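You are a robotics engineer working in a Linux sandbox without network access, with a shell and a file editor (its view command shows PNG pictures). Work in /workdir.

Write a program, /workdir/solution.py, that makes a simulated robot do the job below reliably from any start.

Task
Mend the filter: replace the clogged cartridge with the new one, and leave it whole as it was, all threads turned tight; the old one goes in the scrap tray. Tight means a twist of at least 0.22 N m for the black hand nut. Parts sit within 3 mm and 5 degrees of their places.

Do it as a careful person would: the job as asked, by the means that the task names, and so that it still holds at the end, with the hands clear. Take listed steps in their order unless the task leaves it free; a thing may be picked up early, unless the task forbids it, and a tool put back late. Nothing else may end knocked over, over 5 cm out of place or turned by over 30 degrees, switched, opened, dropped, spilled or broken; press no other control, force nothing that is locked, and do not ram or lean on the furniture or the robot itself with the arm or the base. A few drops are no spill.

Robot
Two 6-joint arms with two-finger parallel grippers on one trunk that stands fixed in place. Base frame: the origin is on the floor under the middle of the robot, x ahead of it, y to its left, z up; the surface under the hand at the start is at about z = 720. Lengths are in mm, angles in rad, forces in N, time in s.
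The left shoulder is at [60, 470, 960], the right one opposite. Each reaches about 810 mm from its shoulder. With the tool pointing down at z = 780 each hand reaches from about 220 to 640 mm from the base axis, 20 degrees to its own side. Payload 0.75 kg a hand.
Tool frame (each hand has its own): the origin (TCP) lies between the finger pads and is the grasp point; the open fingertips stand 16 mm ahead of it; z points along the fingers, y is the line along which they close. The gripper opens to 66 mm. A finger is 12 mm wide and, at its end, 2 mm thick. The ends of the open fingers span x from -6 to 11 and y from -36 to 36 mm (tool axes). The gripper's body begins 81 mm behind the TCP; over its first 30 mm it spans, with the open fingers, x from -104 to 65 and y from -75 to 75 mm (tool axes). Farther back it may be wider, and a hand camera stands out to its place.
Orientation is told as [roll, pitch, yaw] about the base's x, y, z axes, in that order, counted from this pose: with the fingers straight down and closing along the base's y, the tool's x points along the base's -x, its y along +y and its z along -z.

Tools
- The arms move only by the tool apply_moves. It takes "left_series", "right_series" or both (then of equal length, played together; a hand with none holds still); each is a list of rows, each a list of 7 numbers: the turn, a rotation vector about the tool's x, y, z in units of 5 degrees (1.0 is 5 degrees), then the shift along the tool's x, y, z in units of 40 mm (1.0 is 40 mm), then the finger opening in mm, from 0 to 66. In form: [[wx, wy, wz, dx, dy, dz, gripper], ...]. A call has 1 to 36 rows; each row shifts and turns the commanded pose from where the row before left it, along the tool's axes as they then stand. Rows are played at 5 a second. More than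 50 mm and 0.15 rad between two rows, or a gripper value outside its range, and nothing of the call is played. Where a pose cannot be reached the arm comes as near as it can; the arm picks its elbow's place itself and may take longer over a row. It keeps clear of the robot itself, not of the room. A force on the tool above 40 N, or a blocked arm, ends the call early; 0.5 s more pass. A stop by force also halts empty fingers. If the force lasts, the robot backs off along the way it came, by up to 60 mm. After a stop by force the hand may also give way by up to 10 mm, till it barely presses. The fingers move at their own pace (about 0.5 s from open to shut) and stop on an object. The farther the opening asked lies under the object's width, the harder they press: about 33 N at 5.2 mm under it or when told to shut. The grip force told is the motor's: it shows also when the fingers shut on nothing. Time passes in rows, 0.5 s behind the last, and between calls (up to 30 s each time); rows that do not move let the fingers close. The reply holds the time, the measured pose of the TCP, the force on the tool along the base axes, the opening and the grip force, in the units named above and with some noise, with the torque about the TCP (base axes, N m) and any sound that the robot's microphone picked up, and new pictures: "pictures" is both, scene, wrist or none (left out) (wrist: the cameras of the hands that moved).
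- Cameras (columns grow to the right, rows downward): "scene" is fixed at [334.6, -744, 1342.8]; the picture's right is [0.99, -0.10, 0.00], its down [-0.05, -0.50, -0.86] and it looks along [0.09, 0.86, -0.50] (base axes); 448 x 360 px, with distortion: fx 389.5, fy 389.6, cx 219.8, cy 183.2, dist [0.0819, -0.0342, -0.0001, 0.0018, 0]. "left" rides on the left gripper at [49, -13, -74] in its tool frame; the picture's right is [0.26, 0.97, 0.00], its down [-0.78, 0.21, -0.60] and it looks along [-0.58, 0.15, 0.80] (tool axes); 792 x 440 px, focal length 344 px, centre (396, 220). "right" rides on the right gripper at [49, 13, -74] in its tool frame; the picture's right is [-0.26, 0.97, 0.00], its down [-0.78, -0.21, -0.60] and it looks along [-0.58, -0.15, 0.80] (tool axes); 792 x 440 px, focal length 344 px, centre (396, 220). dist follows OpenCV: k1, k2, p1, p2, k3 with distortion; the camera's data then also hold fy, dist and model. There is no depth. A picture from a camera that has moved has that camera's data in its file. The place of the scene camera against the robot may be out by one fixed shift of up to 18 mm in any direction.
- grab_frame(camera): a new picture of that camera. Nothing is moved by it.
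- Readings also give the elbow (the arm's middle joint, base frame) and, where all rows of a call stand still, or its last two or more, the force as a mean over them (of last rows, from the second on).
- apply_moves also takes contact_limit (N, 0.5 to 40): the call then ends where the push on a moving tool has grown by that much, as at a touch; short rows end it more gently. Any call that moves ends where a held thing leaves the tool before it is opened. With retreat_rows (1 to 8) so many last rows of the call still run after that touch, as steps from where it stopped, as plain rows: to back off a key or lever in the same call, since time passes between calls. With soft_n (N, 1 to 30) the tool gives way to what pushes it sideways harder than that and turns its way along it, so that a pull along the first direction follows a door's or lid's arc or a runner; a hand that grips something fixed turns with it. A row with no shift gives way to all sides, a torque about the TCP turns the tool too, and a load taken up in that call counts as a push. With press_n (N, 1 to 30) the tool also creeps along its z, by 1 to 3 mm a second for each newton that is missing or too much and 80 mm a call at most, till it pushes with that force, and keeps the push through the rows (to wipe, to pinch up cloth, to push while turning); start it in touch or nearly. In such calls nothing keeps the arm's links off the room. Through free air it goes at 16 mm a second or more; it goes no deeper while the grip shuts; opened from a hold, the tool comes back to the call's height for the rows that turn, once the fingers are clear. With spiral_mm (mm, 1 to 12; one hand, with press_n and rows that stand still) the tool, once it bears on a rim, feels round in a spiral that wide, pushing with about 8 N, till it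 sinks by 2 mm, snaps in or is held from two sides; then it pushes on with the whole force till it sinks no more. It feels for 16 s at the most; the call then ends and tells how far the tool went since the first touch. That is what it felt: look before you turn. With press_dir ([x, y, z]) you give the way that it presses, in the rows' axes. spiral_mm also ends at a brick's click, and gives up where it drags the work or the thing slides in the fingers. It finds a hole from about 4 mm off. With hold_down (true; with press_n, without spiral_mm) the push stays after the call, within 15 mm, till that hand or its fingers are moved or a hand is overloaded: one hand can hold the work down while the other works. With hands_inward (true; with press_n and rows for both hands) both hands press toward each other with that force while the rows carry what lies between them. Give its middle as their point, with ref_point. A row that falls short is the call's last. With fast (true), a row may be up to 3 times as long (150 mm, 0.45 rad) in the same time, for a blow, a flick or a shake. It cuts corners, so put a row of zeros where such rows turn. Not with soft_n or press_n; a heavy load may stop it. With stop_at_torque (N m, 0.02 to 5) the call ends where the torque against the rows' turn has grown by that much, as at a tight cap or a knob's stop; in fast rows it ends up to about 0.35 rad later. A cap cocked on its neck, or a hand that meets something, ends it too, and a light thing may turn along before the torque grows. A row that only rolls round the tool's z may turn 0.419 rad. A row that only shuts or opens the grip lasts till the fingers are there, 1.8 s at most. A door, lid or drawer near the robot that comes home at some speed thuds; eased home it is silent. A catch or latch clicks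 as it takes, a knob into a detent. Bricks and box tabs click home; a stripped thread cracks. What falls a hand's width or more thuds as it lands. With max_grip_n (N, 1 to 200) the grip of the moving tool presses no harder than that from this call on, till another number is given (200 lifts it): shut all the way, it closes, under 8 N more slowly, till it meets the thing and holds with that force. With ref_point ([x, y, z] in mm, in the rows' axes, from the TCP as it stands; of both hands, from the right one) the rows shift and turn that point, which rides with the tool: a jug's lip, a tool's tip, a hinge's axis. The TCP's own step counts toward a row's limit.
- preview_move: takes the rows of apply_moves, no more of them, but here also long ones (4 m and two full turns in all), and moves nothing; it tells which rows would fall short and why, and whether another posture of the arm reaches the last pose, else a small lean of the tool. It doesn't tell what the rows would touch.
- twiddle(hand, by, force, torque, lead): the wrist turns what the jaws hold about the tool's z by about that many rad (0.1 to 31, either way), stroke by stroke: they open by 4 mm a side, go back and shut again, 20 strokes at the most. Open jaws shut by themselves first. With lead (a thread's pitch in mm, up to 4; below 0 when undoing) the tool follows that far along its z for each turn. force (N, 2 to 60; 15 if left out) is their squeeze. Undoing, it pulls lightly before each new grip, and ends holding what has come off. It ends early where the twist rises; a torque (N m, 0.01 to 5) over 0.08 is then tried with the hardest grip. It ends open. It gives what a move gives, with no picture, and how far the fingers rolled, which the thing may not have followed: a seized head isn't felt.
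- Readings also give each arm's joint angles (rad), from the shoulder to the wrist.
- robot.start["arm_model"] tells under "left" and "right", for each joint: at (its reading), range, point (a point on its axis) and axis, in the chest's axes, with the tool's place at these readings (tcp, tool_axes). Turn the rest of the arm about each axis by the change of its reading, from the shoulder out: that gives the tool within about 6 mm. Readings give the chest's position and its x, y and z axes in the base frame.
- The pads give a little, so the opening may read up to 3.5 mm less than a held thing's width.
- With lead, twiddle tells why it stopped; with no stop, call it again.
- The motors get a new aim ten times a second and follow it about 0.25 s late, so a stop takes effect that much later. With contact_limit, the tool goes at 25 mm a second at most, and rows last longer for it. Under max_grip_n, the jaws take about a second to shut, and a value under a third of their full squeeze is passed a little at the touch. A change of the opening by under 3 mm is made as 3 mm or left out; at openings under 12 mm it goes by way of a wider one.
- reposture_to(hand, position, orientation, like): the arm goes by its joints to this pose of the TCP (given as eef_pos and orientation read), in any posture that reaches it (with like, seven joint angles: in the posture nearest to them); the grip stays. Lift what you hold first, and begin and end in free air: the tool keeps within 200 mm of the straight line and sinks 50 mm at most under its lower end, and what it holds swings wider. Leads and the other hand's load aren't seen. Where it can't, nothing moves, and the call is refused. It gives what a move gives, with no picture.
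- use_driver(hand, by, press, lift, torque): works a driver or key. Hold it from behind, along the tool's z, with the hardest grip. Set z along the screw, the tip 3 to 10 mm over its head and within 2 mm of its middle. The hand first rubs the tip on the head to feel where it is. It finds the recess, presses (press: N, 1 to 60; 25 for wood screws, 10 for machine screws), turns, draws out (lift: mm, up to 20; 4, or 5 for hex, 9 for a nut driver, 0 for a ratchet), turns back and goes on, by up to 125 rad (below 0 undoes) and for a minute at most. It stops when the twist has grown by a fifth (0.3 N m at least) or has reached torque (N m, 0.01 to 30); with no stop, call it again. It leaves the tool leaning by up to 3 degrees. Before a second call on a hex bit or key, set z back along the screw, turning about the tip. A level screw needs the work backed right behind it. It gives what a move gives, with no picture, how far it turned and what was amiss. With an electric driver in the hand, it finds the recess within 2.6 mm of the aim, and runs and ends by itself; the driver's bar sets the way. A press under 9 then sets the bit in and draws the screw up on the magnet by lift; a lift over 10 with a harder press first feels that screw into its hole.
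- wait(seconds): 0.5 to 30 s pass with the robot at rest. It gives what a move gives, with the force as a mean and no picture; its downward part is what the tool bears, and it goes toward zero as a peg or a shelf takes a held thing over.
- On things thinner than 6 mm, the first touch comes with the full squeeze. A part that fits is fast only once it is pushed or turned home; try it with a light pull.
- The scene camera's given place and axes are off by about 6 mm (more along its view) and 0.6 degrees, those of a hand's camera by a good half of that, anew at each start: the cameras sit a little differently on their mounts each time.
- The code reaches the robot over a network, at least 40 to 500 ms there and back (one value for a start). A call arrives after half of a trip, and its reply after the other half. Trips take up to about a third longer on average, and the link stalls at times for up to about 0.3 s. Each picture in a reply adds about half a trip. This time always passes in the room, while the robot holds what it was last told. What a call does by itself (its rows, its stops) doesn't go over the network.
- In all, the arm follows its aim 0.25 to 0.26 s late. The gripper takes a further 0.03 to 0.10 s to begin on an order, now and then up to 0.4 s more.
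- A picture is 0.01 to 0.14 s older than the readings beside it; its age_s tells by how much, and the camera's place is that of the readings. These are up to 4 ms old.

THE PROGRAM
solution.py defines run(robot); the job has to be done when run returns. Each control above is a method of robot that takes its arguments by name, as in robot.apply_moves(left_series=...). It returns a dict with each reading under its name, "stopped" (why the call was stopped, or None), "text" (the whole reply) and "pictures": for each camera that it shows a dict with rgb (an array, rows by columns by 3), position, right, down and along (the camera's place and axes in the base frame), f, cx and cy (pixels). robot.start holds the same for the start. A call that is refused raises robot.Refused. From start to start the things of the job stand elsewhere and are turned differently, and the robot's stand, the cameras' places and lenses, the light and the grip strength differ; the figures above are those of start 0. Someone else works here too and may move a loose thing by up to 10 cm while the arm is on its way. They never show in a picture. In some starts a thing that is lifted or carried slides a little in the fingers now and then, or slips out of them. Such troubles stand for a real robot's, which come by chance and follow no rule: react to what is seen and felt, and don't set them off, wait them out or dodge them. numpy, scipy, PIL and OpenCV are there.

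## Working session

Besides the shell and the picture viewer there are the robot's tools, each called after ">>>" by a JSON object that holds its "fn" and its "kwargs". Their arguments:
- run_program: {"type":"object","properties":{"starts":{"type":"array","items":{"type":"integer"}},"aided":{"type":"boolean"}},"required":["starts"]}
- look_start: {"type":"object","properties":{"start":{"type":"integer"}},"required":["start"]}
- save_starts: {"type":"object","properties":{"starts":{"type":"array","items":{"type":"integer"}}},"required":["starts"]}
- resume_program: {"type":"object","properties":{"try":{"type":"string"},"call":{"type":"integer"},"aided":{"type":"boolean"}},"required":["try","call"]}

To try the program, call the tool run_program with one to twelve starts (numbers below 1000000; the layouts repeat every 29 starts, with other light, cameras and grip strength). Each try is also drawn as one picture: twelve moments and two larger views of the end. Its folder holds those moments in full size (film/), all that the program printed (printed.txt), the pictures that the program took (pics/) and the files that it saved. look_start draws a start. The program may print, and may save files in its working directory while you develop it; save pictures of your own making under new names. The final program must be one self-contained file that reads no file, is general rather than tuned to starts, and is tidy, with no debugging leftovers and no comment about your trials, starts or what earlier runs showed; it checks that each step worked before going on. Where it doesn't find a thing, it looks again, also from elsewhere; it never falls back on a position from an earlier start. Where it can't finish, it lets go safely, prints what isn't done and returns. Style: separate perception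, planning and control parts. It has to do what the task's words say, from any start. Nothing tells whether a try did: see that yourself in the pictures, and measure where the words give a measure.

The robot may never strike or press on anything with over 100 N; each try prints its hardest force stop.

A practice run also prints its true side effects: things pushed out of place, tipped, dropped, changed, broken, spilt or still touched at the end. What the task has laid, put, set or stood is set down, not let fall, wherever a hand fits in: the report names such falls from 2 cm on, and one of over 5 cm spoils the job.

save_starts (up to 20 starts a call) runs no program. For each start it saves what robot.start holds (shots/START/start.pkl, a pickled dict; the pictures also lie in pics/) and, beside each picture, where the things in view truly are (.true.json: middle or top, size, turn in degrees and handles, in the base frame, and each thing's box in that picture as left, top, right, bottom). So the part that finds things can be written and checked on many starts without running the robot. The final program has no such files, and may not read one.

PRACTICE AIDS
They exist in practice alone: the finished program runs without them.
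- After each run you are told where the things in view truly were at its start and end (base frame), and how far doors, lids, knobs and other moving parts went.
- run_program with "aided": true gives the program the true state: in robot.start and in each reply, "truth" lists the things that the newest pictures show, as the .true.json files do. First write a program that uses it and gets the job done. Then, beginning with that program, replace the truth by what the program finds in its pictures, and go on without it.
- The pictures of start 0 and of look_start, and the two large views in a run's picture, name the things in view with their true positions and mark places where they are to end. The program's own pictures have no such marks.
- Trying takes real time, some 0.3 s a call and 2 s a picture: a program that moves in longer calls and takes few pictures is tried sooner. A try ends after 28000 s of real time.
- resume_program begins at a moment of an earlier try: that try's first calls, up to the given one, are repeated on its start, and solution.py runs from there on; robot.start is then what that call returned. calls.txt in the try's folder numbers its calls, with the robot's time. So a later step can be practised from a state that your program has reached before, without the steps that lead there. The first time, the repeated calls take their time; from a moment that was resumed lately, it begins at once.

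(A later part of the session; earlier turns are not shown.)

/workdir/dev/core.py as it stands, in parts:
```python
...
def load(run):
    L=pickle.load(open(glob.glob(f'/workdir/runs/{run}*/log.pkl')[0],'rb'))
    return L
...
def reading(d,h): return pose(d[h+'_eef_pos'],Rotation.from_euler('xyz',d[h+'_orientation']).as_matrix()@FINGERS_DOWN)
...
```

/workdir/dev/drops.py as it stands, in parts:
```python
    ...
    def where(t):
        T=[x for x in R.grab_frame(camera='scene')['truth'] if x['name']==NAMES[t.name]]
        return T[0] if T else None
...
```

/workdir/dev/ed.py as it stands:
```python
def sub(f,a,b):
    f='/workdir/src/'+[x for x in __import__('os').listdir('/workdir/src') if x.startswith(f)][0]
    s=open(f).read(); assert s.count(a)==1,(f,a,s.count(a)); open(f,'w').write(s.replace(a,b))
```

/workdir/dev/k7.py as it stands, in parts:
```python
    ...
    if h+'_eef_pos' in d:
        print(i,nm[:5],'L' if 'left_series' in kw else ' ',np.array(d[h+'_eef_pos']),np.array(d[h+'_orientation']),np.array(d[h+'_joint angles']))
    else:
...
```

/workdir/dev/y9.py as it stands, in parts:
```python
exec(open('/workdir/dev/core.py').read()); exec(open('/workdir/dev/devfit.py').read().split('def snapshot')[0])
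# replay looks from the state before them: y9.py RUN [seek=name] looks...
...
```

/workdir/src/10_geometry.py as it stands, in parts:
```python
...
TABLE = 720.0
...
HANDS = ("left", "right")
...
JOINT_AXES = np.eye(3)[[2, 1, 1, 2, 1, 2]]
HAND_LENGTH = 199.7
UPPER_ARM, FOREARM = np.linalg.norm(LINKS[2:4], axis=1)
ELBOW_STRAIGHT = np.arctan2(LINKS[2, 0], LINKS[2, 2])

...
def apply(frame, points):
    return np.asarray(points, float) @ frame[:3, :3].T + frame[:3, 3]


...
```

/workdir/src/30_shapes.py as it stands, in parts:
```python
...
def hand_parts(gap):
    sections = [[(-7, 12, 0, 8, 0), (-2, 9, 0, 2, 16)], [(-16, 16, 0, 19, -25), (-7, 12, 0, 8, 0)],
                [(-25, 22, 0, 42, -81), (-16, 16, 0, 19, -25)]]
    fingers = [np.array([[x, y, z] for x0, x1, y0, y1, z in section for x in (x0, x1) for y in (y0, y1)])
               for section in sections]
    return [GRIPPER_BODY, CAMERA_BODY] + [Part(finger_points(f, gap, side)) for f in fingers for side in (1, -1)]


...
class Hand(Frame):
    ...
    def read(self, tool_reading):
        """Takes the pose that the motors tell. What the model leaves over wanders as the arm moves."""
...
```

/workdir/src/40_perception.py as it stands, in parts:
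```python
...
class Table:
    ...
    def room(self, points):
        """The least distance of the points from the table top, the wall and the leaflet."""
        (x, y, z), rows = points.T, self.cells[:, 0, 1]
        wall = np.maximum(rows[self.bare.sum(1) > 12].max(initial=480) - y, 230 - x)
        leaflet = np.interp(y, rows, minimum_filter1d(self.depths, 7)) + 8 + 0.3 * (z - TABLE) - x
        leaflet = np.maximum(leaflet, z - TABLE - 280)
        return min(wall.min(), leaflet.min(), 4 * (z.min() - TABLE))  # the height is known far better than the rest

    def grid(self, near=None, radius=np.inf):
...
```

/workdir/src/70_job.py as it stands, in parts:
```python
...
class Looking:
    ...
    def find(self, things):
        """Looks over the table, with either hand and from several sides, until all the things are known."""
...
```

View /workdir/dev/m.png

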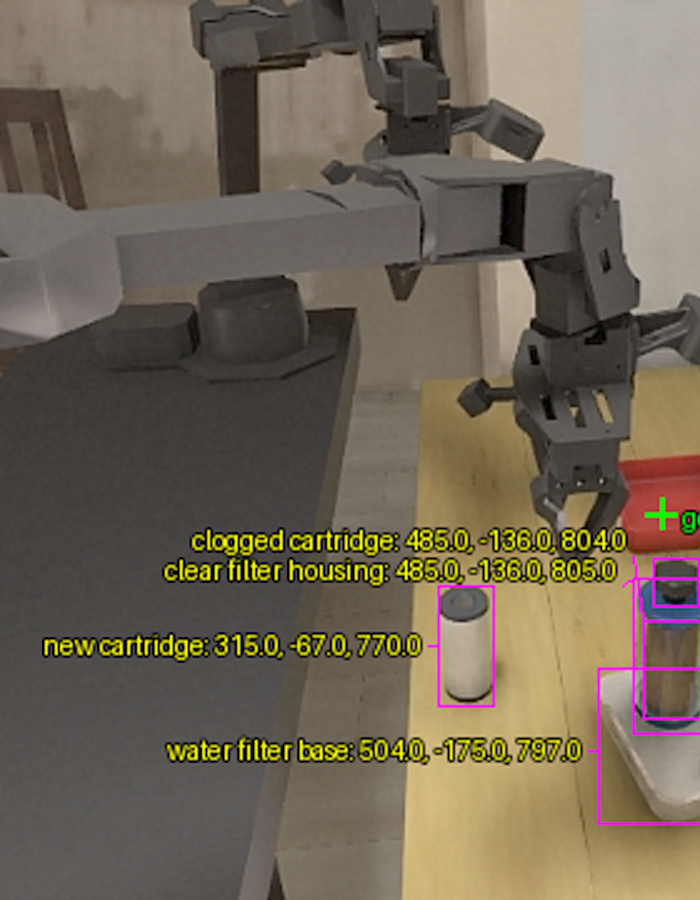

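```bash
cd /workdir && python3 - <<'E'
import cv2,numpy as np,json
j=json.load(open('start0/pics/000_scene.json'))
K=np.array([[j['f'],0,j['cx']],[0,j['fy'],j['cy']],[0,0,1]]); R=np.array([j['right'],j['down'],j['along']]).T; C=np.array(j['position'])
def ray(u,v):
    p=cv2.undistortPoints(np.array([[[u/2.5,v/2.5]]],float),K,np.array(j['dist']))[0,0]; return R@np.r_[p,1]
d=ray(255,352); t=(470-C[1])/d[1]; print('pedestal',C+t*d)
for z in (800,830,850,870,890):
    print(z,[ (C+ray(u,v)*(z-C[2])/ray(u,v)[2]).round() for u,v in ((355,310),(318,500),(240,895))])
E
grep -n -i -E "Trouble|robot's body" runs/050_start3011/trace.txt | cut -c1-200 | head -20; python3 - <<'E'
exec(open('/workdir/dev/core.py').read())
for r in ('050_start3011','050_start3022','050_start3023'):
    L=load(r)
    for i,(nm,kw,d) in enumerate(L):
        t=d.get('text','')
        if "robot's body" in t:
            h='left' if 'left_series' in kw or kw.get('hand')=='left' else 'right'
            T=reading(d,h); P=np.vstack([apply(T,p.points) for p in hand_parts(66)])
            k=P[:,0].argmin()
            print(r,i,nm,T[:3,3],T[:3,2].round(2).tolist(),'minx',P[k],'|',t[t.find("robot's body")-110:t.find("robot's body")+30].replace('\n',' '))
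E
```

```text
pedestal [ 69.78723637 470.         813.97580203]
800 [array([186., 643., 800.]), array([184., 120., 800.]), array([ 184., -333.,  800.])]
830 [array([194., 566., 830.]), array([192.,  72., 830.]), array([ 192., -356.,  830.])]
850 [array([199., 515., 850.]), array([198.,  40., 850.]), array([ 198., -371.,  850.])]
870 [array([205., 464., 870.]), array([203.,   8., 870.]), array([ 203., -386.,  870.])]
890 [array([210., 413., 890.]), array([209., -24., 890.]), array([ 209., -401.,  890.])]
56:Trouble: the housing has slipped out of the fingers
68:Trouble: the fingers do not go round the housing
76:Trouble: the fingers do not go round the housing
84:Trouble: the fingers do not go round the housing
92:Trouble: the fingers do not go round the housing
100:Trouble: the fingers do not go round the housing
108:Trouble: the fingers do not go round the housing
116:Trouble: the fingers do not go round the housing
121:Trouble: the left arm was stopped: stopped in row 1 (left hand): the arm was blocked (hand on the robot's body); the commanded pose is now the measured one
122:Not the left arm was stopped: stopped in row 1 (left hand): the arm was blocked (hand on the robot's body); the commanded pose is now the measured one
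050_start3011 190 apply_moves [197.9 106.8 849.6] [0.34, 0.41, -0.85] minx [ 25.1   3.  966.4] | 0.0, 1189.1] left hand out of reach, approached as far as the arm can: row 10 (row 10: the arm would meet the robot's body; short by 20.0 mm
050_start3011 193 apply_moves [199.1 104.9 849.1] [0.35, 0.4, -0.85] minx [ 24.7   2.9 965.2] | 269.0, 1189.1] left hand out of reach, approached as far as the arm can: row 1 (row 1: the arm would meet the robot's body; short by 25.0 mm
050_start3011 195 apply_moves [199.1 105.  848.5] [0.35, 0.4, -0.85] minx [ 24.9   2.6 964.6] | 268.9, 1188.0] left hand out of reach, approached as far as the arm can: row 1 (row 1: the arm would meet the robot's body; short by 13.0 mm
050_start3011 196 apply_moves [199.1 104.9 848.5] [0.35, 0.4, -0.85] minx [ 24.9   2.5 964.6] | 268.9, 1188.0] left hand out of reach, approached as far as the arm can: row 1 (row 1: the arm would meet the robot's body; short by 9.0 mm 
050_start3011 197 apply_moves [199.1 104.9 848.5] [0.35, 0.4, -0.85] minx [ 24.9   2.5 964.6] | 268.9, 1188.0] left hand out of reach, approached as far as the arm can: row 1 (row 1: the arm would meet the robot's body; short by 10.0 mm
050_start3011 198 apply_moves [199.1 104.9 848.5] [0.35, 0.4, -0.85] minx [ 24.9   2.5 964.6] | 268.9, 1188.0] left hand out of reach, approached as far as the arm can: row 1 (row 1: the arm would meet the robot's body; short by 9.0 mm 
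050_start3011 199 apply_moves [199.1 104.9 848.4] [0.35, 0.4, -0.85] minx [ 24.9   2.5 964.5] | 268.9, 1188.0] left hand out of reach, approached as far as the arm can: row 1 (row 1: the arm would meet the robot's body; short by 9.0 mm 
050_start3011 200 apply_moves [203.9 113.  845.8] [0.32, 0.41, -0.86] minx [ 35.5   8.2 966.5] | 272.1, 1189.9] left hand out of reach, approached as far as the arm can: row 8 (row 8: the arm would meet the robot's body; short by 4.0 mm 
050_start3011 201 apply_moves [204.  113.  845.6] [0.32, 0.41, -0.86] minx [ 35.6   8.2 966.3] | 272.1, 1189.9] left hand out of reach, approached as far as the arm can: row 1 (row 1: the arm would meet the robot's body; short by 15.0 mm
050_start3011 202 apply_moves [204.  113.1 845.5] [0.32, 0.41, -0.85] minx [ 35.7   7.8 966. ] | 272.1, 1189.9] left hand out of reach, approached as far as the arm can: row 1 (row 1: the arm would meet the robot's body; short by 10.0 mm
050_start3011 203 apply_moves [204.  113.1 845.4] [0.32, 0.41, -0.85] minx [ 35.7   7.8 965.9] | 272.1, 1189.9] left hand out of reach, approached as far as the arm can: row 1 (row 1: the arm would meet the robot's body; short by 10.0 mm
050_start3011 209 apply_moves [180.7  82.5 851.3] [0.42, 0.44, -0.8] minx [ -5.8 -14.8 951.6] | 248.8, 1170.0] left hand out of reach, approached as far as the arm can: row 6 (row 6: the arm would meet the robot's body; short by 7.0 mm 
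050_start3011 211 apply_moves [180.9  84.5 849.1] [0.42, 0.44, -0.8] minx [ -5.8 -13.  948.8] | 248.0, 1170.0] left hand out of reach, approached as far as the arm can: row 1 (row 1: the arm would meet the robot's body; short by 14.0 mm
050_start3011 213 apply_moves [180.9  84.7 848.9] [0.42, 0.44, -0.8] minx [ -6.  -12.4 948.6] | 248.0, 1170.0] left hand out of reach, approached as far as the arm can: row 1 (row 1: the arm would meet the robot's body; short by 16.0 mm
050_start3011 214 apply_moves [180.9  84.8 848.8] [0.42, 0.44, -0.8] minx [ -6.  -12.3 948.5] | 248.0, 1170.0] left hand out of reach, approached as far as the arm can: row 1 (row 1: the arm would meet the robot's body; short by 10.0 mm
050_start3011 215 apply_moves [180.9  84.8 848.7] [0.42, 0.44, -0.8] minx [ -6.  -12.3 948.4] | 248.0, 1170.0] left hand out of reach, approached as far as the arm can: row 1 (row 1: the arm would meet the robot's body; short by 10.0 mm
050_start3011 216 apply_moves [180.9  84.9 848.6] [0.42, 0.44, -0.8] minx [ -5.7 -12.6 948.4] | 248.0, 1170.0] left hand out of reach, approached as far as the arm can: row 1 (row 1: the arm would meet the robot's body; short by 11.0 mm
050_start3011 217 apply_moves [180.7  85.  848.6] [0.42, 0.44, -0.8] minx [ -5.9 -12.5 948.4] | 248.0, 1170.0] left hand out of reach, approached as far as the arm can: row 1 (row 1: the arm would meet the robot's body; short by 11.0 mm
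050_start3011 218 apply_moves [182.5  81.2 851.3] [0.41, 0.45, -0.79] minx [ -2.8 -21.3 948.6] | 244.9, 1166.0] left hand out of reach, approached as far as the arm can: row 9 (row 9: the arm would meet the robot's body; short by 5.0 mm 
050_start3011 219 apply_moves [178.4  92.4 842.1] [0.4, 0.48, -0.78] minx [ -4.8 -13.2 940.1] | 244.9, 1166.0] left hand out of reach, approached as far as the arm can: row 1 (row 1: the arm would meet the robot's body; short by 11.0 mm
050_start3011 220 apply_moves [178.2  92.5 842.1] [0.4, 0.48, -0.78] minx [ -4.7 -13.1 940.5] | 244.9, 1166.0] left hand out of reach, approached as far as the arm can: row 1 (row 1: the arm would meet the robot's body; short by 11.0 mm
050_start3011 221 apply_moves [178.2  92.6 842.1] [0.4, 0.48, -0.78] minx [ -4.7 -13.  940.5] | 244.9, 1166.0] left hand out of reach, approached as far as the arm can: row 1 (row 1: the arm would meet the robot's body; short by 10.0 mm
050_start3011 227 apply_moves [175.   73.6 840.2] [0.45, 0.47, -0.76] minx [-16.2 -24.1 930.6] | 233.0, 1154.0] left hand out of reach, approached as far as the arm can: row 6 (row 6: the arm would meet the robot's body; short by 6.0 mm 
050_start3011 229 reposture_to [174.9  73.6 839.9] [0.45, 0.46, -0.76] minx [-16.5 -23.4 930.7] | 0.0], [0.0, 1.0, 0.0], [0.0, 0.0, 1.0]] stops so far: 1 stopped (left hand): the arm was blocked (hand on the robot's body); the commanded p
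050_start3011 230 apply_moves [174.9  73.6 839.9] [0.45, 0.46, -0.76] minx [-16.7 -23.  930.7] | 234.1, 1154.0] left hand out of reach, approached as far as the arm can: row 1 (row 1: the arm would meet the robot's body; short by 20.0 mm
050_start3011 233 apply_moves [168.1  83.2 839.9] [0.43, 0.47, -0.77] minx [-21.7 -14.2 933.6] | 238.8, 1160.0] left hand out of reach, approached as far as the arm can: row 1 (row 1: the arm would meet the robot's body; short by 10.0 mm
050_start3011 234 apply_moves [168.   83.2 839.9] [0.43, 0.47, -0.77] minx [-21.8 -14.2 933.6] | 238.8, 1160.0] left hand out of reach, approached as far as the arm can: row 1 (row 1: the arm would meet the robot's body; short by 11.0 mm
050_start3011 235 apply_moves [168.   83.1 840. ] [0.43, 0.47, -0.77] minx [-21.8 -14.3 933.7] | 238.8, 1160.0] left hand out of reach, approached as far as the arm can: row 1 (row 1: the arm would meet the robot's body; short by 11.0 mm
050_start3011 236 apply_moves [168.   83.1 840. ] [0.43, 0.47, -0.77] minx [-21.8 -14.3 933.7] | 238.8, 1160.0] left hand out of reach, approached as far as the arm can: row 1 (row 1: the arm would meet the robot's body; short by 10.0 mm
050_start3011 237 apply_moves [163.8  77.  838.4] [0.43, 0.5, -0.75] minx [-24.8 -26.4 928. ] | 230.1, 1149.9] left hand out of reach, approached as far as the arm can: row 9 (row 9: the arm would meet the robot's body; short by 8.0 mm 
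050_start3011 239 apply_moves [151.9  92.7 845.3] [0.41, 0.5, -0.77] minx [-33.8 -10.6 940.9] | 243.2, 1164.9] left hand out of reach, approached as far as the arm can: row 1 (row 1: the arm would meet the robot's body; short by 6.0 mm 
050_start3011 240 apply_moves [151.9  92.8 845.2] [0.41, 0.5, -0.77] minx [-33.8 -10.5 940.8] | 243.2, 1164.9] left hand out of reach, approached as far as the arm can: row 1 (row 1: the arm would meet the robot's body; short by 11.0 mm
050_start3011 246 apply_moves [164.8  55.  839.7] [0.47, 0.49, -0.74] minx [-29.  -44.8 921.9] | 9.0, 1134.0] left hand out of reach, approached as far as the arm can: row 11 (row 11: the arm would meet the robot's body; short by 12.0 mm
050_start3011 248 reposture_to [164.8  55.  839.7] [0.47, 0.49, -0.74] minx [-29.  -44.8 921.9] | 0.0], [0.0, 1.0, 0.0], [0.0, 0.0, 1.0]] stops so far: 2 stopped (left hand): the arm was blocked (hand on the robot's body); the commanded p
050_start3011 249 apply_moves [164.8  55.  839.7] [0.47, 0.49, -0.74] minx [-29.  -44.8 921.9] | 218.8, 1135.1] left hand out of reach, approached as far as the arm can: row 1 (row 1: the arm would meet the robot's body; short by 23.0 mm
050_start3011 256 apply_moves [148.9  52.  839. ] [0.46, 0.52, -0.72] minx [-43.6 -53.  917.8] | 3.0, 1126.0] left hand out of reach, approached as far as the arm can: row 11 (row 11: the arm would meet the robot's body; short by 7.0 mm 
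050_start3011 265 apply_moves [162.8  47.1 840.5] [0.49, 0.48, -0.73] minx [-34.1 -49.7 919.1] | 5.0, 1130.0] left hand out of reach, approached as far as the arm can: row 10 (row 10: the arm would meet the robot's body; short by 8.0 mm 
050_start3011 267 reposture_to [163.3  47.2 840.4] [0.49, 0.48, -0.73] minx [-33.4 -50.  919. ] | 0.0], [0.0, 1.0, 0.0], [0.0, 0.0, 1.0]] stops so far: 3 stopped (left hand): the arm was blocked (hand on the robot's body); the commanded p
050_start3011 268 apply_moves [163.3  47.2 840.4] [0.49, 0.48, -0.73] minx [-33.4 -50.  919. ] | 214.9, 1130.0] left hand out of reach, approached as far as the arm can: row 1 (row 1: the arm would meet the robot's body; short by 19.0 mm
050_start3011 275 apply_moves [146.   42.8 840.6] [0.5, 0.5, -0.71] minx [-50.9 -58.2 913.6] | 0.1, 1120.0] left hand out of reach, approached as far as the arm can: row 11 (row 11: the arm would meet the robot's body; short by 7.0 mm 
050_start3011 284 apply_moves [162.   38.3 841.6] [0.51, 0.46, -0.73] minx [-37.4 -56.1 916.6] | 3.1, 1125.2] left hand out of reach, approached as far as the arm can: row 10 (row 10: the arm would meet the robot's body; short by 13.0 mm
050_start3011 286 reposture_to [162.4  38.5 841.5] [0.51, 0.46, -0.72] minx [-37.  -55.9 916.4] | 0.0], [0.0, 1.0, 0.0], [0.0, 0.0, 1.0]] stops so far: 4 stopped (left hand): the arm was blocked (hand on the robot's body); the commanded p
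050_start3011 287 apply_moves [162.4  38.6 841.5] [0.51, 0.46, -0.72] minx [-37.  -55.8 916.4] | 213.1, 1125.2] left hand out of reach, approached as far as the arm can: row 1 (row 1: the arm would meet the robot's body; short by 21.0 mm
050_start3011 294 apply_moves [149.3  33.4 841.7] [0.53, 0.47, -0.71] minx [-51.2 -63.1 910.9] | 8.1, 1118.0] left hand out of reach, approached as far as the arm can: row 12 (row 12: the arm would meet the robot's body; short by 9.0 mm 
050_start3011 303 apply_moves [166.1  33.4 843.2] [0.53, 0.43, -0.73] minx [-36.  -55.6 917.6] | 4.0, 1128.1] left hand out of reach, approached as far as the arm can: row 11 (row 11: the arm would meet the robot's body; short by 5.0 mm 
050_start3011 305 reposture_to [167.3  33.9 842.8] [0.53, 0.43, -0.73] minx [-34.5 -55.3 917.6] | 0.0], [0.0, 1.0, 0.0], [0.0, 0.0, 1.0]] stops so far: 5 stopped (left hand): the arm was blocked (hand on the robot's body); the commanded p
050_start3011 306 apply_moves [167.1  34.1 842.7] [0.53, 0.43, -0.73] minx [-34.8 -54.9 917.5] | 214.0, 1128.1] left hand out of reach, approached as far as the arm can: row 1 (row 1: the arm would meet the robot's body; short by 21.0 mm
050_start3011 313 apply_moves [151.2  24.8 842.6] [0.55, 0.43, -0.71] minx [-53.5 -63.1 910.8] | 8.2, 1116.9] left hand out of reach, approached as far as the arm can: row 11 (row 11: the arm would meet the robot's body; short by 10.0 mm
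050_start3011 322 apply_moves [173.7  27.8 844.3] [0.55, 0.39, -0.74] minx [-31.6 -53.  919.3] | 6.2, 1129.9] left hand out of reach, approached as far as the arm can: row 12 (row 12: the arm would meet the robot's body; short by 14.0 mm
050_start3011 324 reposture_to [174.1  28.1 844.2] [0.55, 0.39, -0.74] minx [-31.1 -52.9 919.2] | 0.0], [0.0, 1.0, 0.0], [0.0, 0.0, 1.0]] stops so far: 6 stopped (left hand): the arm was blocked (hand on the robot's body); the commanded p
050_start3011 325 apply_moves [174.1  28.1 844.2] [0.55, 0.39, -0.74] minx [-31.1 -52.9 919.2] | 216.2, 1129.9] left hand out of reach, approached as far as the arm can: row 1 (row 1: the arm would meet the robot's body; short by 21.0 mm
050_start3022 203 apply_moves [199.   55.4 848.5] [0.6, 0.41, -0.68] minx [-15.1 -10.9 912.2] | 227.1, 1145.1] left hand out of reach, approached as far as the arm can: row 1 (row 1: the arm would meet the robot's body; short by 18.0 mm
050_start3022 205 apply_moves [198.7  55.4 848.3] [0.6, 0.41, -0.68] minx [-15.5 -10.7 912. ] | 227.1, 1145.1] left hand out of reach, approached as far as the arm can: row 1 (row 1: the arm would meet the robot's body; short by 13.0 mm
050_start3022 206 apply_moves [198.7  55.4 848.3] [0.61, 0.41, -0.68] minx [-15.7  -9.9 911.9] | 226.8, 1146.1] left hand out of reach, approached as far as the arm can: row 1 (row 1: the arm would meet the robot's body; short by 10.0 mm
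050_start3022 207 apply_moves [198.7  55.4 848.3] [0.61, 0.41, -0.68] minx [-15.7  -9.9 911.9] | 226.8, 1146.1] left hand out of reach, approached as far as the arm can: row 1 (row 1: the arm would meet the robot's body; short by 10.0 mm
050_start3022 208 apply_moves [198.6  55.4 848.3] [0.61, 0.41, -0.68] minx [-15.8  -9.9 911.9] | 226.8, 1146.1] left hand out of reach, approached as far as the arm can: row 1 (row 1: the arm would meet the robot's body; short by 11.0 mm
050_start3022 209 apply_moves [198.6  55.4 848.3] [0.61, 0.41, -0.68] minx [-15.8  -9.9 911.9] | 226.8, 1146.1] left hand out of reach, approached as far as the arm can: row 1 (row 1: the arm would meet the robot's body; short by 10.0 mm
050_start3022 210 apply_moves [198.5  50.5 848.4] [0.61, 0.43, -0.66] minx [-16.6 -16.9 907.5] | 221.1, 1137.1] left hand out of reach, approached as far as the arm can: row 7 (row 7: the arm would meet the robot's body; short by 7.0 mm 
< truncated lines 75-134 >
...ed p
050_start3022 320 apply_moves [108.5  44.7 854.2] [0.69, 0.35, -0.63] minx [-115.4   -3.5  899.1] | 225.9, 1139.1] left hand out of reach, approached as far as the arm can: row 2 (row 2: the arm would meet the robot's body; short by 14.0 mm
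050_start3022 322 reposture_to [110.   44.8 854.3] [0.69, 0.35, -0.63] minx [-114.    -3.1  899.3] | .0], [0.0, 1.0, 0.0], [0.0, 0.0, 1.0]] stops so far: 10 stopped (left hand): the arm was blocked (hand on the robot's body); the commanded p
050_start3022 336 apply_moves [232.7 141.4 831.4] [0.42, 0.42, -0.8] minx [ 46.9  40.8 929.6] | 275.1, 1192.3] left hand out of reach, approached as far as the arm can: row 8 (row 8: the arm would meet the robot's body; short by 4.0 mm 
050_start3022 338 reposture_to [232.9 141.6 831.3] [0.43, 0.42, -0.8] minx [ 46.5  41.5 928.9] | .0], [0.0, 1.0, 0.0], [0.0, 0.0, 1.0]] stops so far: 11 stopped (left hand): the arm was blocked (hand on the robot's body); the commanded p
050_start3022 339 apply_moves [235.1 138.1 829.6] [0.45, 0.42, -0.79] minx [ 45.1  41.6 923.8] | 271.1, 1187.8] left hand out of reach, approached as far as the arm can: row 1 (row 1: the arm would meet the robot's body; short by 19.0 mm
050_start3022 341 apply_moves [235.4 137.6 829.6] [0.45, 0.43, -0.79] minx [ 45.4  40.8 923.6] | 270.1, 1188.2] left hand out of reach, approached as far as the arm can: row 1 (row 1: the arm would meet the robot's body; short by 10.0 mm
050_start3022 342 apply_moves [235.3 137.3 829.6] [0.45, 0.42, -0.79] minx [ 45.2  40.9 923.6] | 270.1, 1188.2] left hand out of reach, approached as far as the arm can: row 1 (row 1: the arm would meet the robot's body; short by 3.0 mm 
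050_start3022 343 apply_moves [235.4 137.2 829.5] [0.45, 0.42, -0.79] minx [ 45.3  40.8 923.5] | 270.1, 1188.2] left hand out of reach, approached as far as the arm can: row 1 (row 1: the arm would meet the robot's body; short by 4.0 mm 
050_start3022 344 apply_moves [235.4 137.  829.5] [0.45, 0.42, -0.79] minx [ 45.3  40.6 923.5] | 270.1, 1188.2] left hand out of reach, approached as far as the arm can: row 1 (row 1: the arm would meet the robot's body; short by 4.0 mm 
050_start3022 345 apply_moves [235.5 136.9 829.5] [0.45, 0.42, -0.79] minx [ 45.4  40.5 923.5] | 270.1, 1188.2] left hand out of reach, approached as far as the arm can: row 1 (row 1: the arm would meet the robot's body; short by 4.0 mm 
050_start3022 346 apply_moves [243.5 153.8 822.2] [0.41, 0.44, -0.8] minx [ 59.3  51.7 921.8] | 276.0, 1190.9] left hand out of reach, approached as far as the arm can: row 7 (row 7: the arm would meet the robot's body; short by 5.0 mm 
050_start3022 347 apply_moves [243.6 153.6 822.1] [0.41, 0.44, -0.8] minx [ 59.2  51.8 921.7] | 275.1, 1191.0] left hand out of reach, approached as far as the arm can: row 1 (row 1: the arm would meet the robot's body; short by 11.0 mm
050_start3022 348 apply_moves [243.6 153.4 821.9] [0.41, 0.44, -0.8] minx [ 58.9  51.9 921.4] | 275.1, 1191.0] left hand out of reach, approached as far as the arm can: row 1 (row 1: the arm would meet the robot's body; short by 3.0 mm 
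050_start3022 349 apply_moves [244.  153.  821.9] [0.41, 0.43, -0.8] minx [ 59.1  51.9 921.4] | 275.0, 1190.0] left hand out of reach, approached as far as the arm can: row 1 (row 1: the arm would meet the robot's body; short by 4.0 mm 
050_start3023 233 apply_moves [200.6  98.6 847.7] [0.44, 0.51, -0.74] minx [ 12.6 -10.6 931.4] | 3.0, 1162.9] left hand out of reach, approached as far as the arm can: row 11 (row 11: the arm would meet the robot's body; short by 17.0 mm
050_start3023 236 apply_moves [203.   96.7 843.9] [0.45, 0.5, -0.74] minx [ 12.5  -9.3 926.1] | 242.0, 1162.0] left hand out of reach, approached as far as the arm can: row 1 (row 1: the arm would meet the robot's body; short by 16.0 mm
050_start3023 238 apply_moves [203.   96.8 843.7] [0.45, 0.5, -0.74] minx [ 12.3  -8.8 925.9] | 242.0, 1162.0] left hand out of reach, approached as far as the arm can: row 1 (row 1: the arm would meet the robot's body; short by 12.0 mm
050_start3023 239 apply_moves [203.   96.8 843.7] [0.45, 0.5, -0.74] minx [ 12.3  -8.8 925.9] | 242.0, 1162.0] left hand out of reach, approached as far as the arm can: row 1 (row 1: the arm would meet the robot's body; short by 8.0 mm 
050_start3023 240 apply_moves [203.   96.8 843.7] [0.45, 0.5, -0.74] minx [ 12.3  -8.8 925.9] | 242.0, 1162.0] left hand out of reach, approached as far as the arm can: row 1 (row 1: the arm would meet the robot's body; short by 8.0 mm 
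050_start3023 241 apply_moves [203.1  96.8 843.6] [0.45, 0.5, -0.74] minx [ 12.4  -8.8 925.8] | 242.0, 1162.0] left hand out of reach, approached as far as the arm can: row 1 (row 1: the arm would meet the robot's body; short by 8.0 mm 
050_start3023 242 apply_moves [203.1  96.9 843.6] [0.45, 0.5, -0.74] minx [ 12.4  -8.7 925.8] | 242.0, 1162.0] left hand out of reach, approached as far as the arm can: row 1 (row 1: the arm would meet the robot's body; short by 8.0 mm 
050_start3023 243 apply_moves [205.7  97.1 843.1] [0.44, 0.51, -0.74] minx [ 17.2 -12.8 924.9] | 240.0, 1160.0] left hand out of reach, approached as far as the arm can: row 8 (row 8: the arm would meet the robot's body; short by 10.0 mm
050_start3023 244 apply_moves [205.3  96.9 843. ] [0.45, 0.51, -0.74] minx [ 15.6 -11.  924.6] | 240.9, 1161.3] left hand out of reach, approached as far as the arm can: row 1 (row 1: the arm would meet the robot's body; short by 13.0 mm
050_start3023 245 apply_moves [205.3  97.  843. ] [0.45, 0.51, -0.74] minx [ 15.3 -10.5 924.5] | 240.9, 1161.3] left hand out of reach, approached as far as the arm can: row 1 (row 1: the arm would meet the robot's body; short by 9.0 mm 
050_start3023 246 apply_moves [205.3  97.  843. ] [0.45, 0.51, -0.74] minx [ 15.1 -10.2 924.5] | 240.9, 1161.3] left hand out of reach, approached as far as the arm can: row 1 (row 1: the arm would meet the robot's body; short by 9.0 mm 
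050_start3023 253 apply_moves [191.2  82.6 849.1] [0.47, 0.52, -0.71] minx [ -2.2 -23.8 923.8] | 232.0, 1151.0] left hand out of reach, approached as far as the arm can: row 3 (row 3: the arm would meet the robot's body; short by 19.0 mm
050_start3023 255 apply_moves [191.3  83.  848.6] [0.47, 0.52, -0.71] minx [ -2.  -23.8 922.9] | 232.0, 1151.0] left hand out of reach, approached as far as the arm can: row 1 (row 1: the arm would meet the robot's body; short by 15.0 mm
050_start3023 257 apply_moves [191.3  83.  848.4] [0.48, 0.52, -0.71] minx [ -2.4 -23.4 922.3] | 231.8, 1151.2] left hand out of reach, approached as far as the arm can: row 1 (row 1: the arm would meet the robot's body; short by 13.0 mm
050_start3023 258 apply_moves [191.3  83.  848.3] [0.48, 0.52, -0.71] minx [ -2.6 -23.  922.1] | 231.8, 1151.2] left hand out of reach, approached as far as the arm can: row 1 (row 1: the arm would meet the robot's body; short by 8.0 mm 
050_start3023 259 apply_moves [191.2  83.  848.3] [0.48, 0.52, -0.71] minx [ -2.7 -23.  922.1] | 231.8, 1151.2] left hand out of reach, approached as far as the arm can: row 1 (row 1: the arm would meet the robot's body; short by 8.0 mm 
050_start3023 260 apply_moves [191.2  83.1 848.2] [0.48, 0.52, -0.71] minx [ -3.  -22.6 921.8] | 231.8, 1151.2] left hand out of reach, approached as far as the arm can: row 1 (row 1: the arm would meet the robot's body; short by 8.0 mm 
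050_start3023 261 apply_moves [191.2  83.1 848.2] [0.48, 0.52, -0.71] minx [ -3.  -22.6 921.8] | 231.8, 1151.2] left hand out of reach, approached as far as the arm can: row 1 (row 1: the arm would meet the robot's body; short by 7.0 mm 
050_start3023 262 apply_moves [190.1  73.7 847.3] [0.49, 0.53, -0.69] minx [ -5.  -33.5 916.2] | 224.1, 1140.9] left hand out of reach, approached as far as the arm can: row 9 (row 9: the arm would meet the robot's body; short by 10.0 mm
050_start3023 264 apply_moves [182.2  94.6 847.3] [0.46, 0.55, -0.7] minx [ -8.6 -16.8 921.3] | 233.9, 1153.9] left hand out of reach, approached as far as the arm can: row 1 (row 1: the arm would meet the robot's body; short by 3.0 mm 
050_start3023 265 apply_moves [182.2  94.5 847.2] [0.46, 0.55, -0.7] minx [ -8.6 -16.8 921.3] | 233.9, 1153.9] left hand out of reach, approached as far as the arm can: row 1 (row 1: the arm would meet the robot's body; short by 9.0 mm 
050_start3023 266 reposture_to [182.1  94.5 847.2] [0.46, 0.55, -0.7] minx [ -8.7 -16.8 921.4] | 0.0], [0.0, 1.0, 0.0], [0.0, 0.0, 1.0]] stops so far: 1 stopped (left hand): the arm was blocked (hand on the robot's body); the commanded p
050_start3023 272 apply_moves [182.   79.9 847.2] [0.49, 0.52, -0.7] minx [-13.3 -24.8 919.2] | 228.9, 1147.9] left hand out of reach, approached as far as the arm can: row 4 (row 4: the arm would meet the robot's body; short by 24.0 mm
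050_start3023 274 reposture_to [181.7  79.8 847.5] [0.49, 0.52, -0.7] minx [-14.3 -24.  918.8] | 0.0], [0.0, 1.0, 0.0], [0.0, 0.0, 1.0]] stops so far: 2 stopped (left hand): the arm was blocked (hand on the robot's body); the commanded p
050_start3023 275 apply_moves [181.6  79.7 847.2] [0.49, 0.51, -0.7] minx [-15.1 -22.7 918.8] | 229.0, 1148.9] left hand out of reach, approached as far as the arm can: row 1 (row 1: the arm would meet the robot's body; short by 15.0 mm
050_start3023 278 apply_moves [179.6  91.3 847.8] [0.48, 0.51, -0.71] minx [-15.4 -11.9 922.8] | 237.2, 1157.9] left hand out of reach, approached as far as the arm can: row 1 (row 1: the arm would meet the robot's body; short by 7.0 mm 
050_start3023 279 apply_moves [179.6  91.3 847.6] [0.48, 0.51, -0.71] minx [-15.4 -11.9 922.6] | 237.2, 1157.9] left hand out of reach, approached as far as the arm can: row 1 (row 1: the arm would meet the robot's body; short by 9.0 mm 
050_start3023 280 apply_moves [179.6  91.3 847.5] [0.48, 0.51, -0.71] minx [-15.4 -11.9 922.5] | 237.2, 1157.9] left hand out of reach, approached as far as the arm can: row 1 (row 1: the arm would meet the robot's body; short by 9.0 mm 
050_start3023 281 apply_moves [179.6  91.3 847.5] [0.48, 0.51, -0.71] minx [-15.5 -11.5 922.7] | 237.2, 1157.9] left hand out of reach, approached as far as the arm can: row 1 (row 1: the arm would meet the robot's body; short by 9.0 mm 
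050_start3023 282 apply_moves [175.3  86.8 847.4] [0.48, 0.53, -0.7] minx [-19.  -19.7 919.6] | 232.1, 1151.9] left hand out of reach, approached as far as the arm can: row 9 (row 9: the arm would meet the robot's body; short by 7.0 mm 
050_start3023 284 apply_moves [166.8 104.3 847. ] [0.46, 0.54, -0.71] minx [-25.6  -2.7 923.4] | 241.1, 1163.2] left hand out of reach, approached as far as the arm can: row 1 (row 1: the arm would meet the robot's body; short by 4.0 mm 
050_start3023 285 apply_moves [166.8 104.4 846.8] [0.46, 0.54, -0.71] minx [-25.6  -2.6 923.2] | 241.1, 1163.2] left hand out of reach, approached as far as the arm can: row 1 (row 1: the arm would meet the robot's body; short by 10.0 mm
050_start3023 286 reposture_to [166.8 104.4 846.7] [0.46, 0.54, -0.71] minx [-25.6  -2.6 923.1] | 0.0], [0.0, 1.0, 0.0], [0.0, 0.0, 1.0]] stops so far: 3 stopped (left hand): the arm was blocked (hand on the robot's body); the commanded p
050_start3023 292 apply_moves [177.5  85.7 848. ] [0.48, 0.54, -0.69] minx [-16.7 -22.6 917.5] | 230.0, 1149.0] left hand out of reach, approached as far as the arm can: row 3 (row 3: the arm would meet the robot's body; short by 20.0 mm
050_start3023 294 reposture_to [177.5  85.9 847.7] [0.49, 0.54, -0.69] minx [-17.3 -21.7 916.8] | 0.0], [0.0, 1.0, 0.0], [0.0, 0.0, 1.0]] stops so far: 4 stopped (left hand): the arm was blocked (hand on the robot's body); the commanded p
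050_start3023 295 apply_moves [177.5  85.4 847. ] [0.49, 0.53, -0.69] minx [-17.9 -21.1 916.1] | 230.0, 1149.0] left hand out of reach, approached as far as the arm can: row 1 (row 1: the arm would meet the robot's body; short by 18.0 mm
050_start3023 298 apply_moves [175.6  96.4 847.6] [0.48, 0.53, -0.7] minx [-19.4  -8.9 919.6] | 237.0, 1158.0] left hand out of reach, approached as far as the arm can: row 1 (row 1: the arm would meet the robot's body; short by 8.0 mm 
050_start3023 299 apply_moves [175.6  96.5 847.6] [0.48, 0.53, -0.7] minx [-19.2  -9.2 919.7] | 237.0, 1158.0] left hand out of reach, approached as far as the arm can: row 1 (row 1: the arm would meet the robot's body; short by 9.0 mm 
050_start3023 300 apply_moves [175.6  96.5 847.6] [0.48, 0.53, -0.7] minx [-19.2  -9.2 919.7] | 237.0, 1158.0] left hand out of reach, approached as far as the arm can: row 1 (row 1: the arm would meet the robot's body; short by 9.0 mm 
050_start3023 301 apply_moves [175.6  96.6 847.5] [0.48, 0.53, -0.7] minx [-19.2  -9.1 919.6] | 237.0, 1158.0] left hand out of reach, approached as far as the arm can: row 1 (row 1: the arm would meet the robot's body; short by 9.0 mm 
050_start3023 302 apply_moves [169.4  93.8 846.6] [0.48, 0.55, -0.68] minx [-24.3 -16.4 914.6] | 231.9, 1150.9] left hand out of reach, approached as far as the arm can: row 9 (row 9: the arm would meet the robot's body; short by 7.0 mm 
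050_start3023 316 apply_moves [156.9 104.7 854.1] [0.5, 0.59, -0.64] minx [-37.3  -9.  911.2] | 233.0, 1152.9] left hand out of reach, approached as far as the arm can: row 5 (row 5: the arm would meet the robot's body; short by 20.0 mm
050_start3023 318 apply_moves [157.2 106.4 852.1] [0.5, 0.59, -0.63] minx [-37.2  -7.4 908.6] | 233.0, 1152.9] left hand out of reach, approached as far as the arm can: row 1 (row 1: the arm would meet the robot's body; short by 31.0 mm
050_start3023 320 apply_moves [157.1 107.1 851.5] [0.5, 0.59, -0.63] minx [-37.4  -6.5 907.9] | 233.0, 1152.9] left hand out of reach, approached as far as the arm can: row 1 (row 1: the arm would meet the robot's body; short by 16.0 mm
050_start3023 321 apply_moves [157.1 107.2 851.5] [0.5, 0.59, -0.63] minx [-37.4  -6.4 907.9] | 233.0, 1152.9] left hand out of reach, approached as far as the arm can: row 1 (row 1: the arm would meet the robot's body; short by 9.0 mm 
050_start3023 322 apply_moves [157.1 107.2 851.4] [0.5, 0.59, -0.63] minx [-37.2  -6.7 907.9] | 233.0, 1152.9] left hand out of reach, approached as far as the arm can: row 1 (row 1: the arm would meet the robot's body; short by 9.0 mm 
050_start3023 323 apply_moves [157.1 107.3 851.4] [0.5, 0.59, -0.63] minx [-37.2  -6.6 907.9] | 232.0, 1153.1] left hand out of reach, approached as far as the arm can: row 1 (row 1: the arm would meet the robot's body; short by 9.0 mm 
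050_start3023 324 apply_moves [157.1 107.3 851.3] [0.5, 0.59, -0.63] minx [-37.5  -6.3 907.3] | 232.0, 1153.1] left hand out of reach, approached as far as the arm can: row 1 (row 1: the arm would meet the robot's body; short by 9.0 mm 
050_start3023 325 apply_moves [132.   98.5 861. ] [0.52, 0.64, -0.57] minx [-63.8 -19.6 901.8] | 221.9, 1139.1] left hand out of reach, approached as far as the arm can: row 8 (row 8: the arm would meet the robot's body; short by 8.0 mm 
```

```bash
cd /workdir && export OMP_NUM_THREADS=1 && cat > dev/t1.py <<'E'
exec(open('/workdir/dev/core.py').read())
import os
def clr(T,gap,X=190,Z=820):
    P=np.vstack([apply(T,p.skin) for p in hand_parts(gap)])
    a,b=P[:,0]-X,P[:,2]-Z
    d=np.where((a>0)&(b>0),np.hypot(a,b),np.maximum(a,b))
    return d.min(), np.maximum(a,b).min()
for r in sys.argv[1:]:
  for f in sorted(glob.glob(f'/workdir/runs/{r}*/log.pkl')):
    L=pickle.load(open(f,'rb')); blocked=[]; free=[]
    for i,(nm,kw,d) in enumerate(L):
        t=d.get('text','')
        if 'left_eef_pos' not in d: continue
        for h in HANDS:
            if not (h+'_series' in kw): continue
            T=reading(d,h)
            if T[0,3]>400: continue
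            c=clr(T,d[h+'_finger_gap'])[1]
            (blocked if "robot's body" in t else free).append(c)
    print(f.split('/')[-2],'blocked',len(blocked),np.percentile(blocked,[0,25,50,75,100]) if blocked else '','free min',np.round(min(free),1) if free else None)
E
python3 dev/t1.py 050 049 048 047
```

```text
050_start3011 blocked 45 [ 2.3  6.6  8.8 12.7 16.8] free min 6.8
050_start3018 blocked 0  free min 100.7
050_start3019 blocked 0  free min 88.6
050_start3020 blocked 0  free min 106.9
050_start3021 blocked 0  free min -1.6
050_start3022 blocked 70 [ 1.3  6.   8.   9.  11.5] free min 1.9
050_start3023 blocked 45 [ 0.2  8.3  9.8 11.7 15. ] free min 3.3
050_start3024 blocked 0  free min 99.5
049_start4012 blocked 0  free min 87.3
049_start4013 blocked 0  free min 64.6
049_start4014 blocked 0  free min 88.5
049_start4015 blocked 0  free min 6.2
049_start4016 blocked 0  free min 57.4
049_start4017 blocked 0  free min 87.8
049_start4018 blocked 0  free min 60.9
049_start4019 blocked 0  free min 86.9
049_start4020 blocked 0  free min 66.1
049_start4021 blocked 0  free min 73.0
049_start4022 blocked 0  free min 75.7
049_start4023 blocked 0  free min 47.7
048_start10 blocked 0  free min 86.8
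048_start1022 blocked 0  free min 40.6
048_start1025 blocked 0  free min 85.4
048_start1029 blocked 0  free min 59.4
048_start1042 blocked 0  free min 80.4
048_start2004 blocked 0  free min 76.6
048_start2005 blocked 0  free min 68.7
048_start3004 blocked 0  free min 87.7
047_start4000 blocked 0  free min 96.8
047_start4001 blocked 0  free min 74.7
047_start4002 blocked 0  free min 49.2
047_start4003 blocked 0  free min 97.2
047_start4004 blocked 0  free min 77.4
047_start4005 blocked 0  free min 86.5
047_start4006 blocked 0  free min 70.5
047_start4007 blocked 0  free min 112.4
047_start4008 blocked 0  free min 38.0
047_start4009 blocked 0  free min 46.5
047_start4010 blocked 0  free min 56.6
047_start4011 blocked 0  free min 96.6
```

```bash
cd /workdir && export OMP_NUM_THREADS=1 && cat > dev/t2.py <<'E'
exec(open('/workdir/dev/core.py').read())
def clr(T,gap,X=190,Z=820):
    P=np.vstack([apply(T,p.skin) for p in hand_parts(gap)])
    return np.maximum(P[:,0]-X,P[:,2]-Z).min()
L=load(sys.argv[1])
for i,(nm,kw,d) in enumerate(L):
    for h in HANDS:
        if h+'_series' in kw:
            T=reading(d,h); c=clr(T,d[h+'_finger_gap'])
            if c<45: print(i,h,T[:3,3],T[:3,2].round(2).tolist(),round(c,1),d[h+'_finger_gap'])
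E
python3 dev/t2.py 049_start4015; grep -E "Trouble|mended|Not" runs/049_start4015/trace.txt | head; python3 dev/t2.py 050_start3021 | head -20; grep -E "^The|Trouble|Not" runs/050_start3021/trace.txt | head -20
```

```text
208 right [250.5 -45.4 842.2] [0.05, 0.13, -0.99] 28.6 43.2
210 right [251.  -44.2 804.3] [0.05, 0.13, -0.99] 16.2 43.2
211 right [251.6 -42.6 799.8] [0.05, 0.14, -0.99] 16.8 43.2
212 right [251.6 -42.7 798.1] [0.05, 0.14, -0.99] 16.7 43.2
213 right [251.4 -42.3 798.2] [0.05, 0.14, -0.99] 16.6 43.2
214 right [251.4 -42.2 798.2] [0.05, 0.14, -0.99] 16.6 43.2
215 right [251.3 -41.8 798.3] [0.05, 0.14, -0.99] 6.2 66.0
216 right [247.7 -49.4 855.4] [0.05, 0.14, -0.99] 22.9 66.0
222 left [248.5 -33.8 848.4] [0.04, -0.16, -0.99] 23.6 66.0
224 left [248.1 -31.5 848.6] [0.03, -0.15, -0.99] 23.1 66.0
225 left [249.5 -35.9 824.2] [0.04, -0.16, -0.99] 17.3 66.0
226 left [251.4 -36.8 796.1] [0.04, -0.15, -0.99] 6.6 66.0
227 left [251.4 -37.  796.1] [0.04, -0.15, -0.99] 6.5 66.0
228 left [252.3 -39.2 796.5] [0.05, -0.16, -0.99] 7.3 66.0
229 left [251.5 -37.8 796.3] [0.04, -0.16, -0.99] 6.6 66.0
230 left [251.1 -38.  796.3] [0.04, -0.16, -0.99] 16.5 43.2
231 left [249.4 -37.  831.6] [0.03, -0.14, -0.99] 27.5 43.2
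The filter is mended.
306 right [356.8  52.3 857.1] [0.88, -0.09, -0.46] 34.7 57.8
308 right [355.7  53.8 825.9] [0.88, -0.09, -0.47] 33.3 57.8
309 right [356.2  54.3 823. ] [0.88, -0.09, -0.47] 33.8 57.8
310 right [356.8  53.9 819.2] [0.88, -0.09, -0.47] 33.3 57.8
311 right [356.2  54.4 818.8] [0.88, -0.09, -0.47] 32.2 57.8
312 right [356.   54.5 818.7] [0.88, -0.09, -0.46] 30.4 57.8
313 right [355.8  54.5 818.7] [0.88, -0.09, -0.46] 30.3 57.8
314 right [355.5  54.1 817.8] [0.88, -0.09, -0.46] 30.3 66.0
315 right [299.   60.3 841.6] [0.88, -0.09, -0.47] -1.6 66.0
The DROP [427, 289, 916] #202
Trouble: the housing has slipped out of the fingers
The found [398, 178, 749] t90 true [402, 178, 750] t90
The DROP [438, 226, 894] #227
Trouble: the housing has slipped out of the fingers
The found [369, -8, 749] t93 true [371, -10, 750] t90
Trouble: the housing has slipped out of the fingers
The found [442, -344, 747] t92 true [445, -347, 750] t90
The ok
Trouble: the housing has slipped out of the fingers
The found [482, 243, 748] t92 true [483, 241, 750] t90
The ok
```

```bash
cd /workdir && export OMP_NUM_THREADS=1 && python3 - <<'E'
exec(open('/workdir/dev/ed.py').read())
sub('10','''HAND_LENGTH = 199.7
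''','''HAND_LENGTH = 199.7
TRUNK_FRONT, TRUNK_TOP = 200.0, 830.0  # of the slab that bears the arms, with the margin that the robot keeps
''')
sub('40','''        """The least distance of the points from the table top, the wall and the leaflet."""''','''        """The least distance of the points from the table top, the wall, the leaflet and the robot's own trunk."""''')
sub('40','''        return min(wall.min(), leaflet.min(), 4 * (z.min() - TABLE))  # the height is known far better than the rest
''','''        trunk = np.maximum(x - TRUNK_FRONT, z - TRUNK_TOP)
        top = 4 * (z - TABLE)  # the height is known far better than the rest
        return min(wall.min(), leaflet.min(), trunk.min(), top.min())
''')
E
sed -n 1,200p dev/fake.py | head -120
```

```text
exec(open('/workdir/dev/core.py').read())
import traceback
def truth(n):
    T={}
    for f in glob.glob(f'/workdir/shots/{n}/pics/*.true.json'):
        for t in json.load(open(f))['things']: T[t['name']]=t
    return T
class Fake:
    class Refused(Exception): pass
    def __init__(s,n):
        s.start=pickle.load(open(f'/workdir/shots/{n}/start.pkl','rb')); s.T={h:reading(s.start,h) for h in HANDS}; s.gap=dict(left=66,right=66); s.n=0; s.rows=0; s.trace=[]
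    def reply(s):
        s.n+=1; d=dict(stopped=None)
        for h in HANDS:
            d[h+'_eef_pos']=s.T[h][:3,3]; d[h+'_orientation']=Rotation.from_matrix(s.T[h][:3,:3]@FINGERS_DOWN).as_euler('xyz'); d[h+'_finger_gap']=s.gap[h]; d[h+'_joint angles']=[0]*7; d[h+'_wrist_torque']=np.array([0,0,getattr(s,'tw',0.)])
        return d
    def reposture_to(s,**k): return s.reply()
    def apply_moves(s,**k):
        for h in HANDS:
            for r in k.get(h+'_series',[]):
                s.T[h]=s.T[h]@pose(np.array(r[3:6])*40,np.array(r[:3])*np.radians(5)); s.rows+=1; s.trace.append((h,s.T[h]))
                if r[6]>0: s.gap[h]=r[6]
        rl=sum(r[2] for h in HANDS for r in k.get(h+'_series',[]))*np.radians(5); s.tw=1. if 0.05<rl<0.21 else 0.
        d=s.reply()
        if k.get('stop_at_torque')==0.12 and s.J.nut_height()<1.5: d['stopped']='torque'
        return d
Arm.commanded=lambda s,j,lead=0,push=0: pose(SHOULDER[s.side])@forward(j)[0]
Arm.learn=lambda *a:None
def lower(s,tool,due,step=4.5):
    s.move(raised(tool,max(due,0))); return due>0
Arm.lower=lower
def grip(s,arm,thing):
    s.rig.robot.gap[arm.side]=WIDTH[thing.name]; arm.fingers(0)
    if not (thing is s.nut and thing.parent and s.log and s.log[-1].startswith('nut')): s.log.append('%s %s%.2f'%(thing.name[:3],arm.side[0],np.pi-lean(arm.hand.pose())))
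Handling.grip=grip
_lg=Handling.let_go
def lg(s,arm,thing):
    s.log.append('->%s'%('(%d,%d,l%.1f,t%.2f)'%(*thing.position()[:2],lean(thing.pose()),np.pi-lean(arm.hand.pose())) if not thing.parent else thing.parent.name)); _lg(s,arm,thing)
Handling.let_go=lg
def look(s,arm,seek=()):
    for t in s.scene.things.values(): t.known=True
    s.looks+=1; return list(s.scene.things.values())
Looking.look=look
_la=Looking.look_at
def la(s,arm,*a,**k):
    r=_la(s,arm,*a,**k)
    if not r: s.log.append('NOVIEW-'+arm.side[0])
    return r
Looking.look_at=la
_sl=Planner.shifting
def sl(s,shifts):
    r=_sl(s,shifts); print('   slide',r and (r[0].name,round(lean(r[1]),2),r[0].reading_for(r[1]).round(2).tolist(),r[2])); return r
Planner.shifting=sl
Looking.calibrate=lambda s:[(a.synchronise(),a.move(REST[a.side])) for a in s.arms.values()]
def setup(n):
    R=Fake(n); J=Job(R); T=truth(n); J.log=[]; J.looks=0; R.J=J
    b=T['water filter base']; y=np.radians(b['yaw']); J.base.reset(None,pose(np.array(b['centre'])-rot(UP*y)@[43.3,9,77],UP*y),spread(0,0))
    J.new.reset(None,pose(np.r_[T['new cartridge']['centre'][:2],TABLE]),spread(0,0))
    t=T['filter scrap']; J.tray.reset(None,pose(np.r_[t['top'][:2],TABLE],UP*np.radians(t['yaw'])),spread(0,0))
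    c=J.scene.table.cells; J.scene.table.depths[:]=700; J.scene.table.bare=(c[...,0]>285)&(c[...,0]<640)&(c[...,1]>-480)&(c[...,1]<380)
    return R,J
if __name__=='__main__':
  for n in map(int,sys.argv[1:]):
    try:
        R,J=setup(n); t0=time.time(); J.mend(); print(n,' '.join(J.log),'| calls',R.n,'rows',R.rows,'looks',J.looks,'cpu %.0f'%(time.time()-t0),flush=True)
    except Exception: print(n,J.log); traceback.print_exc()
```

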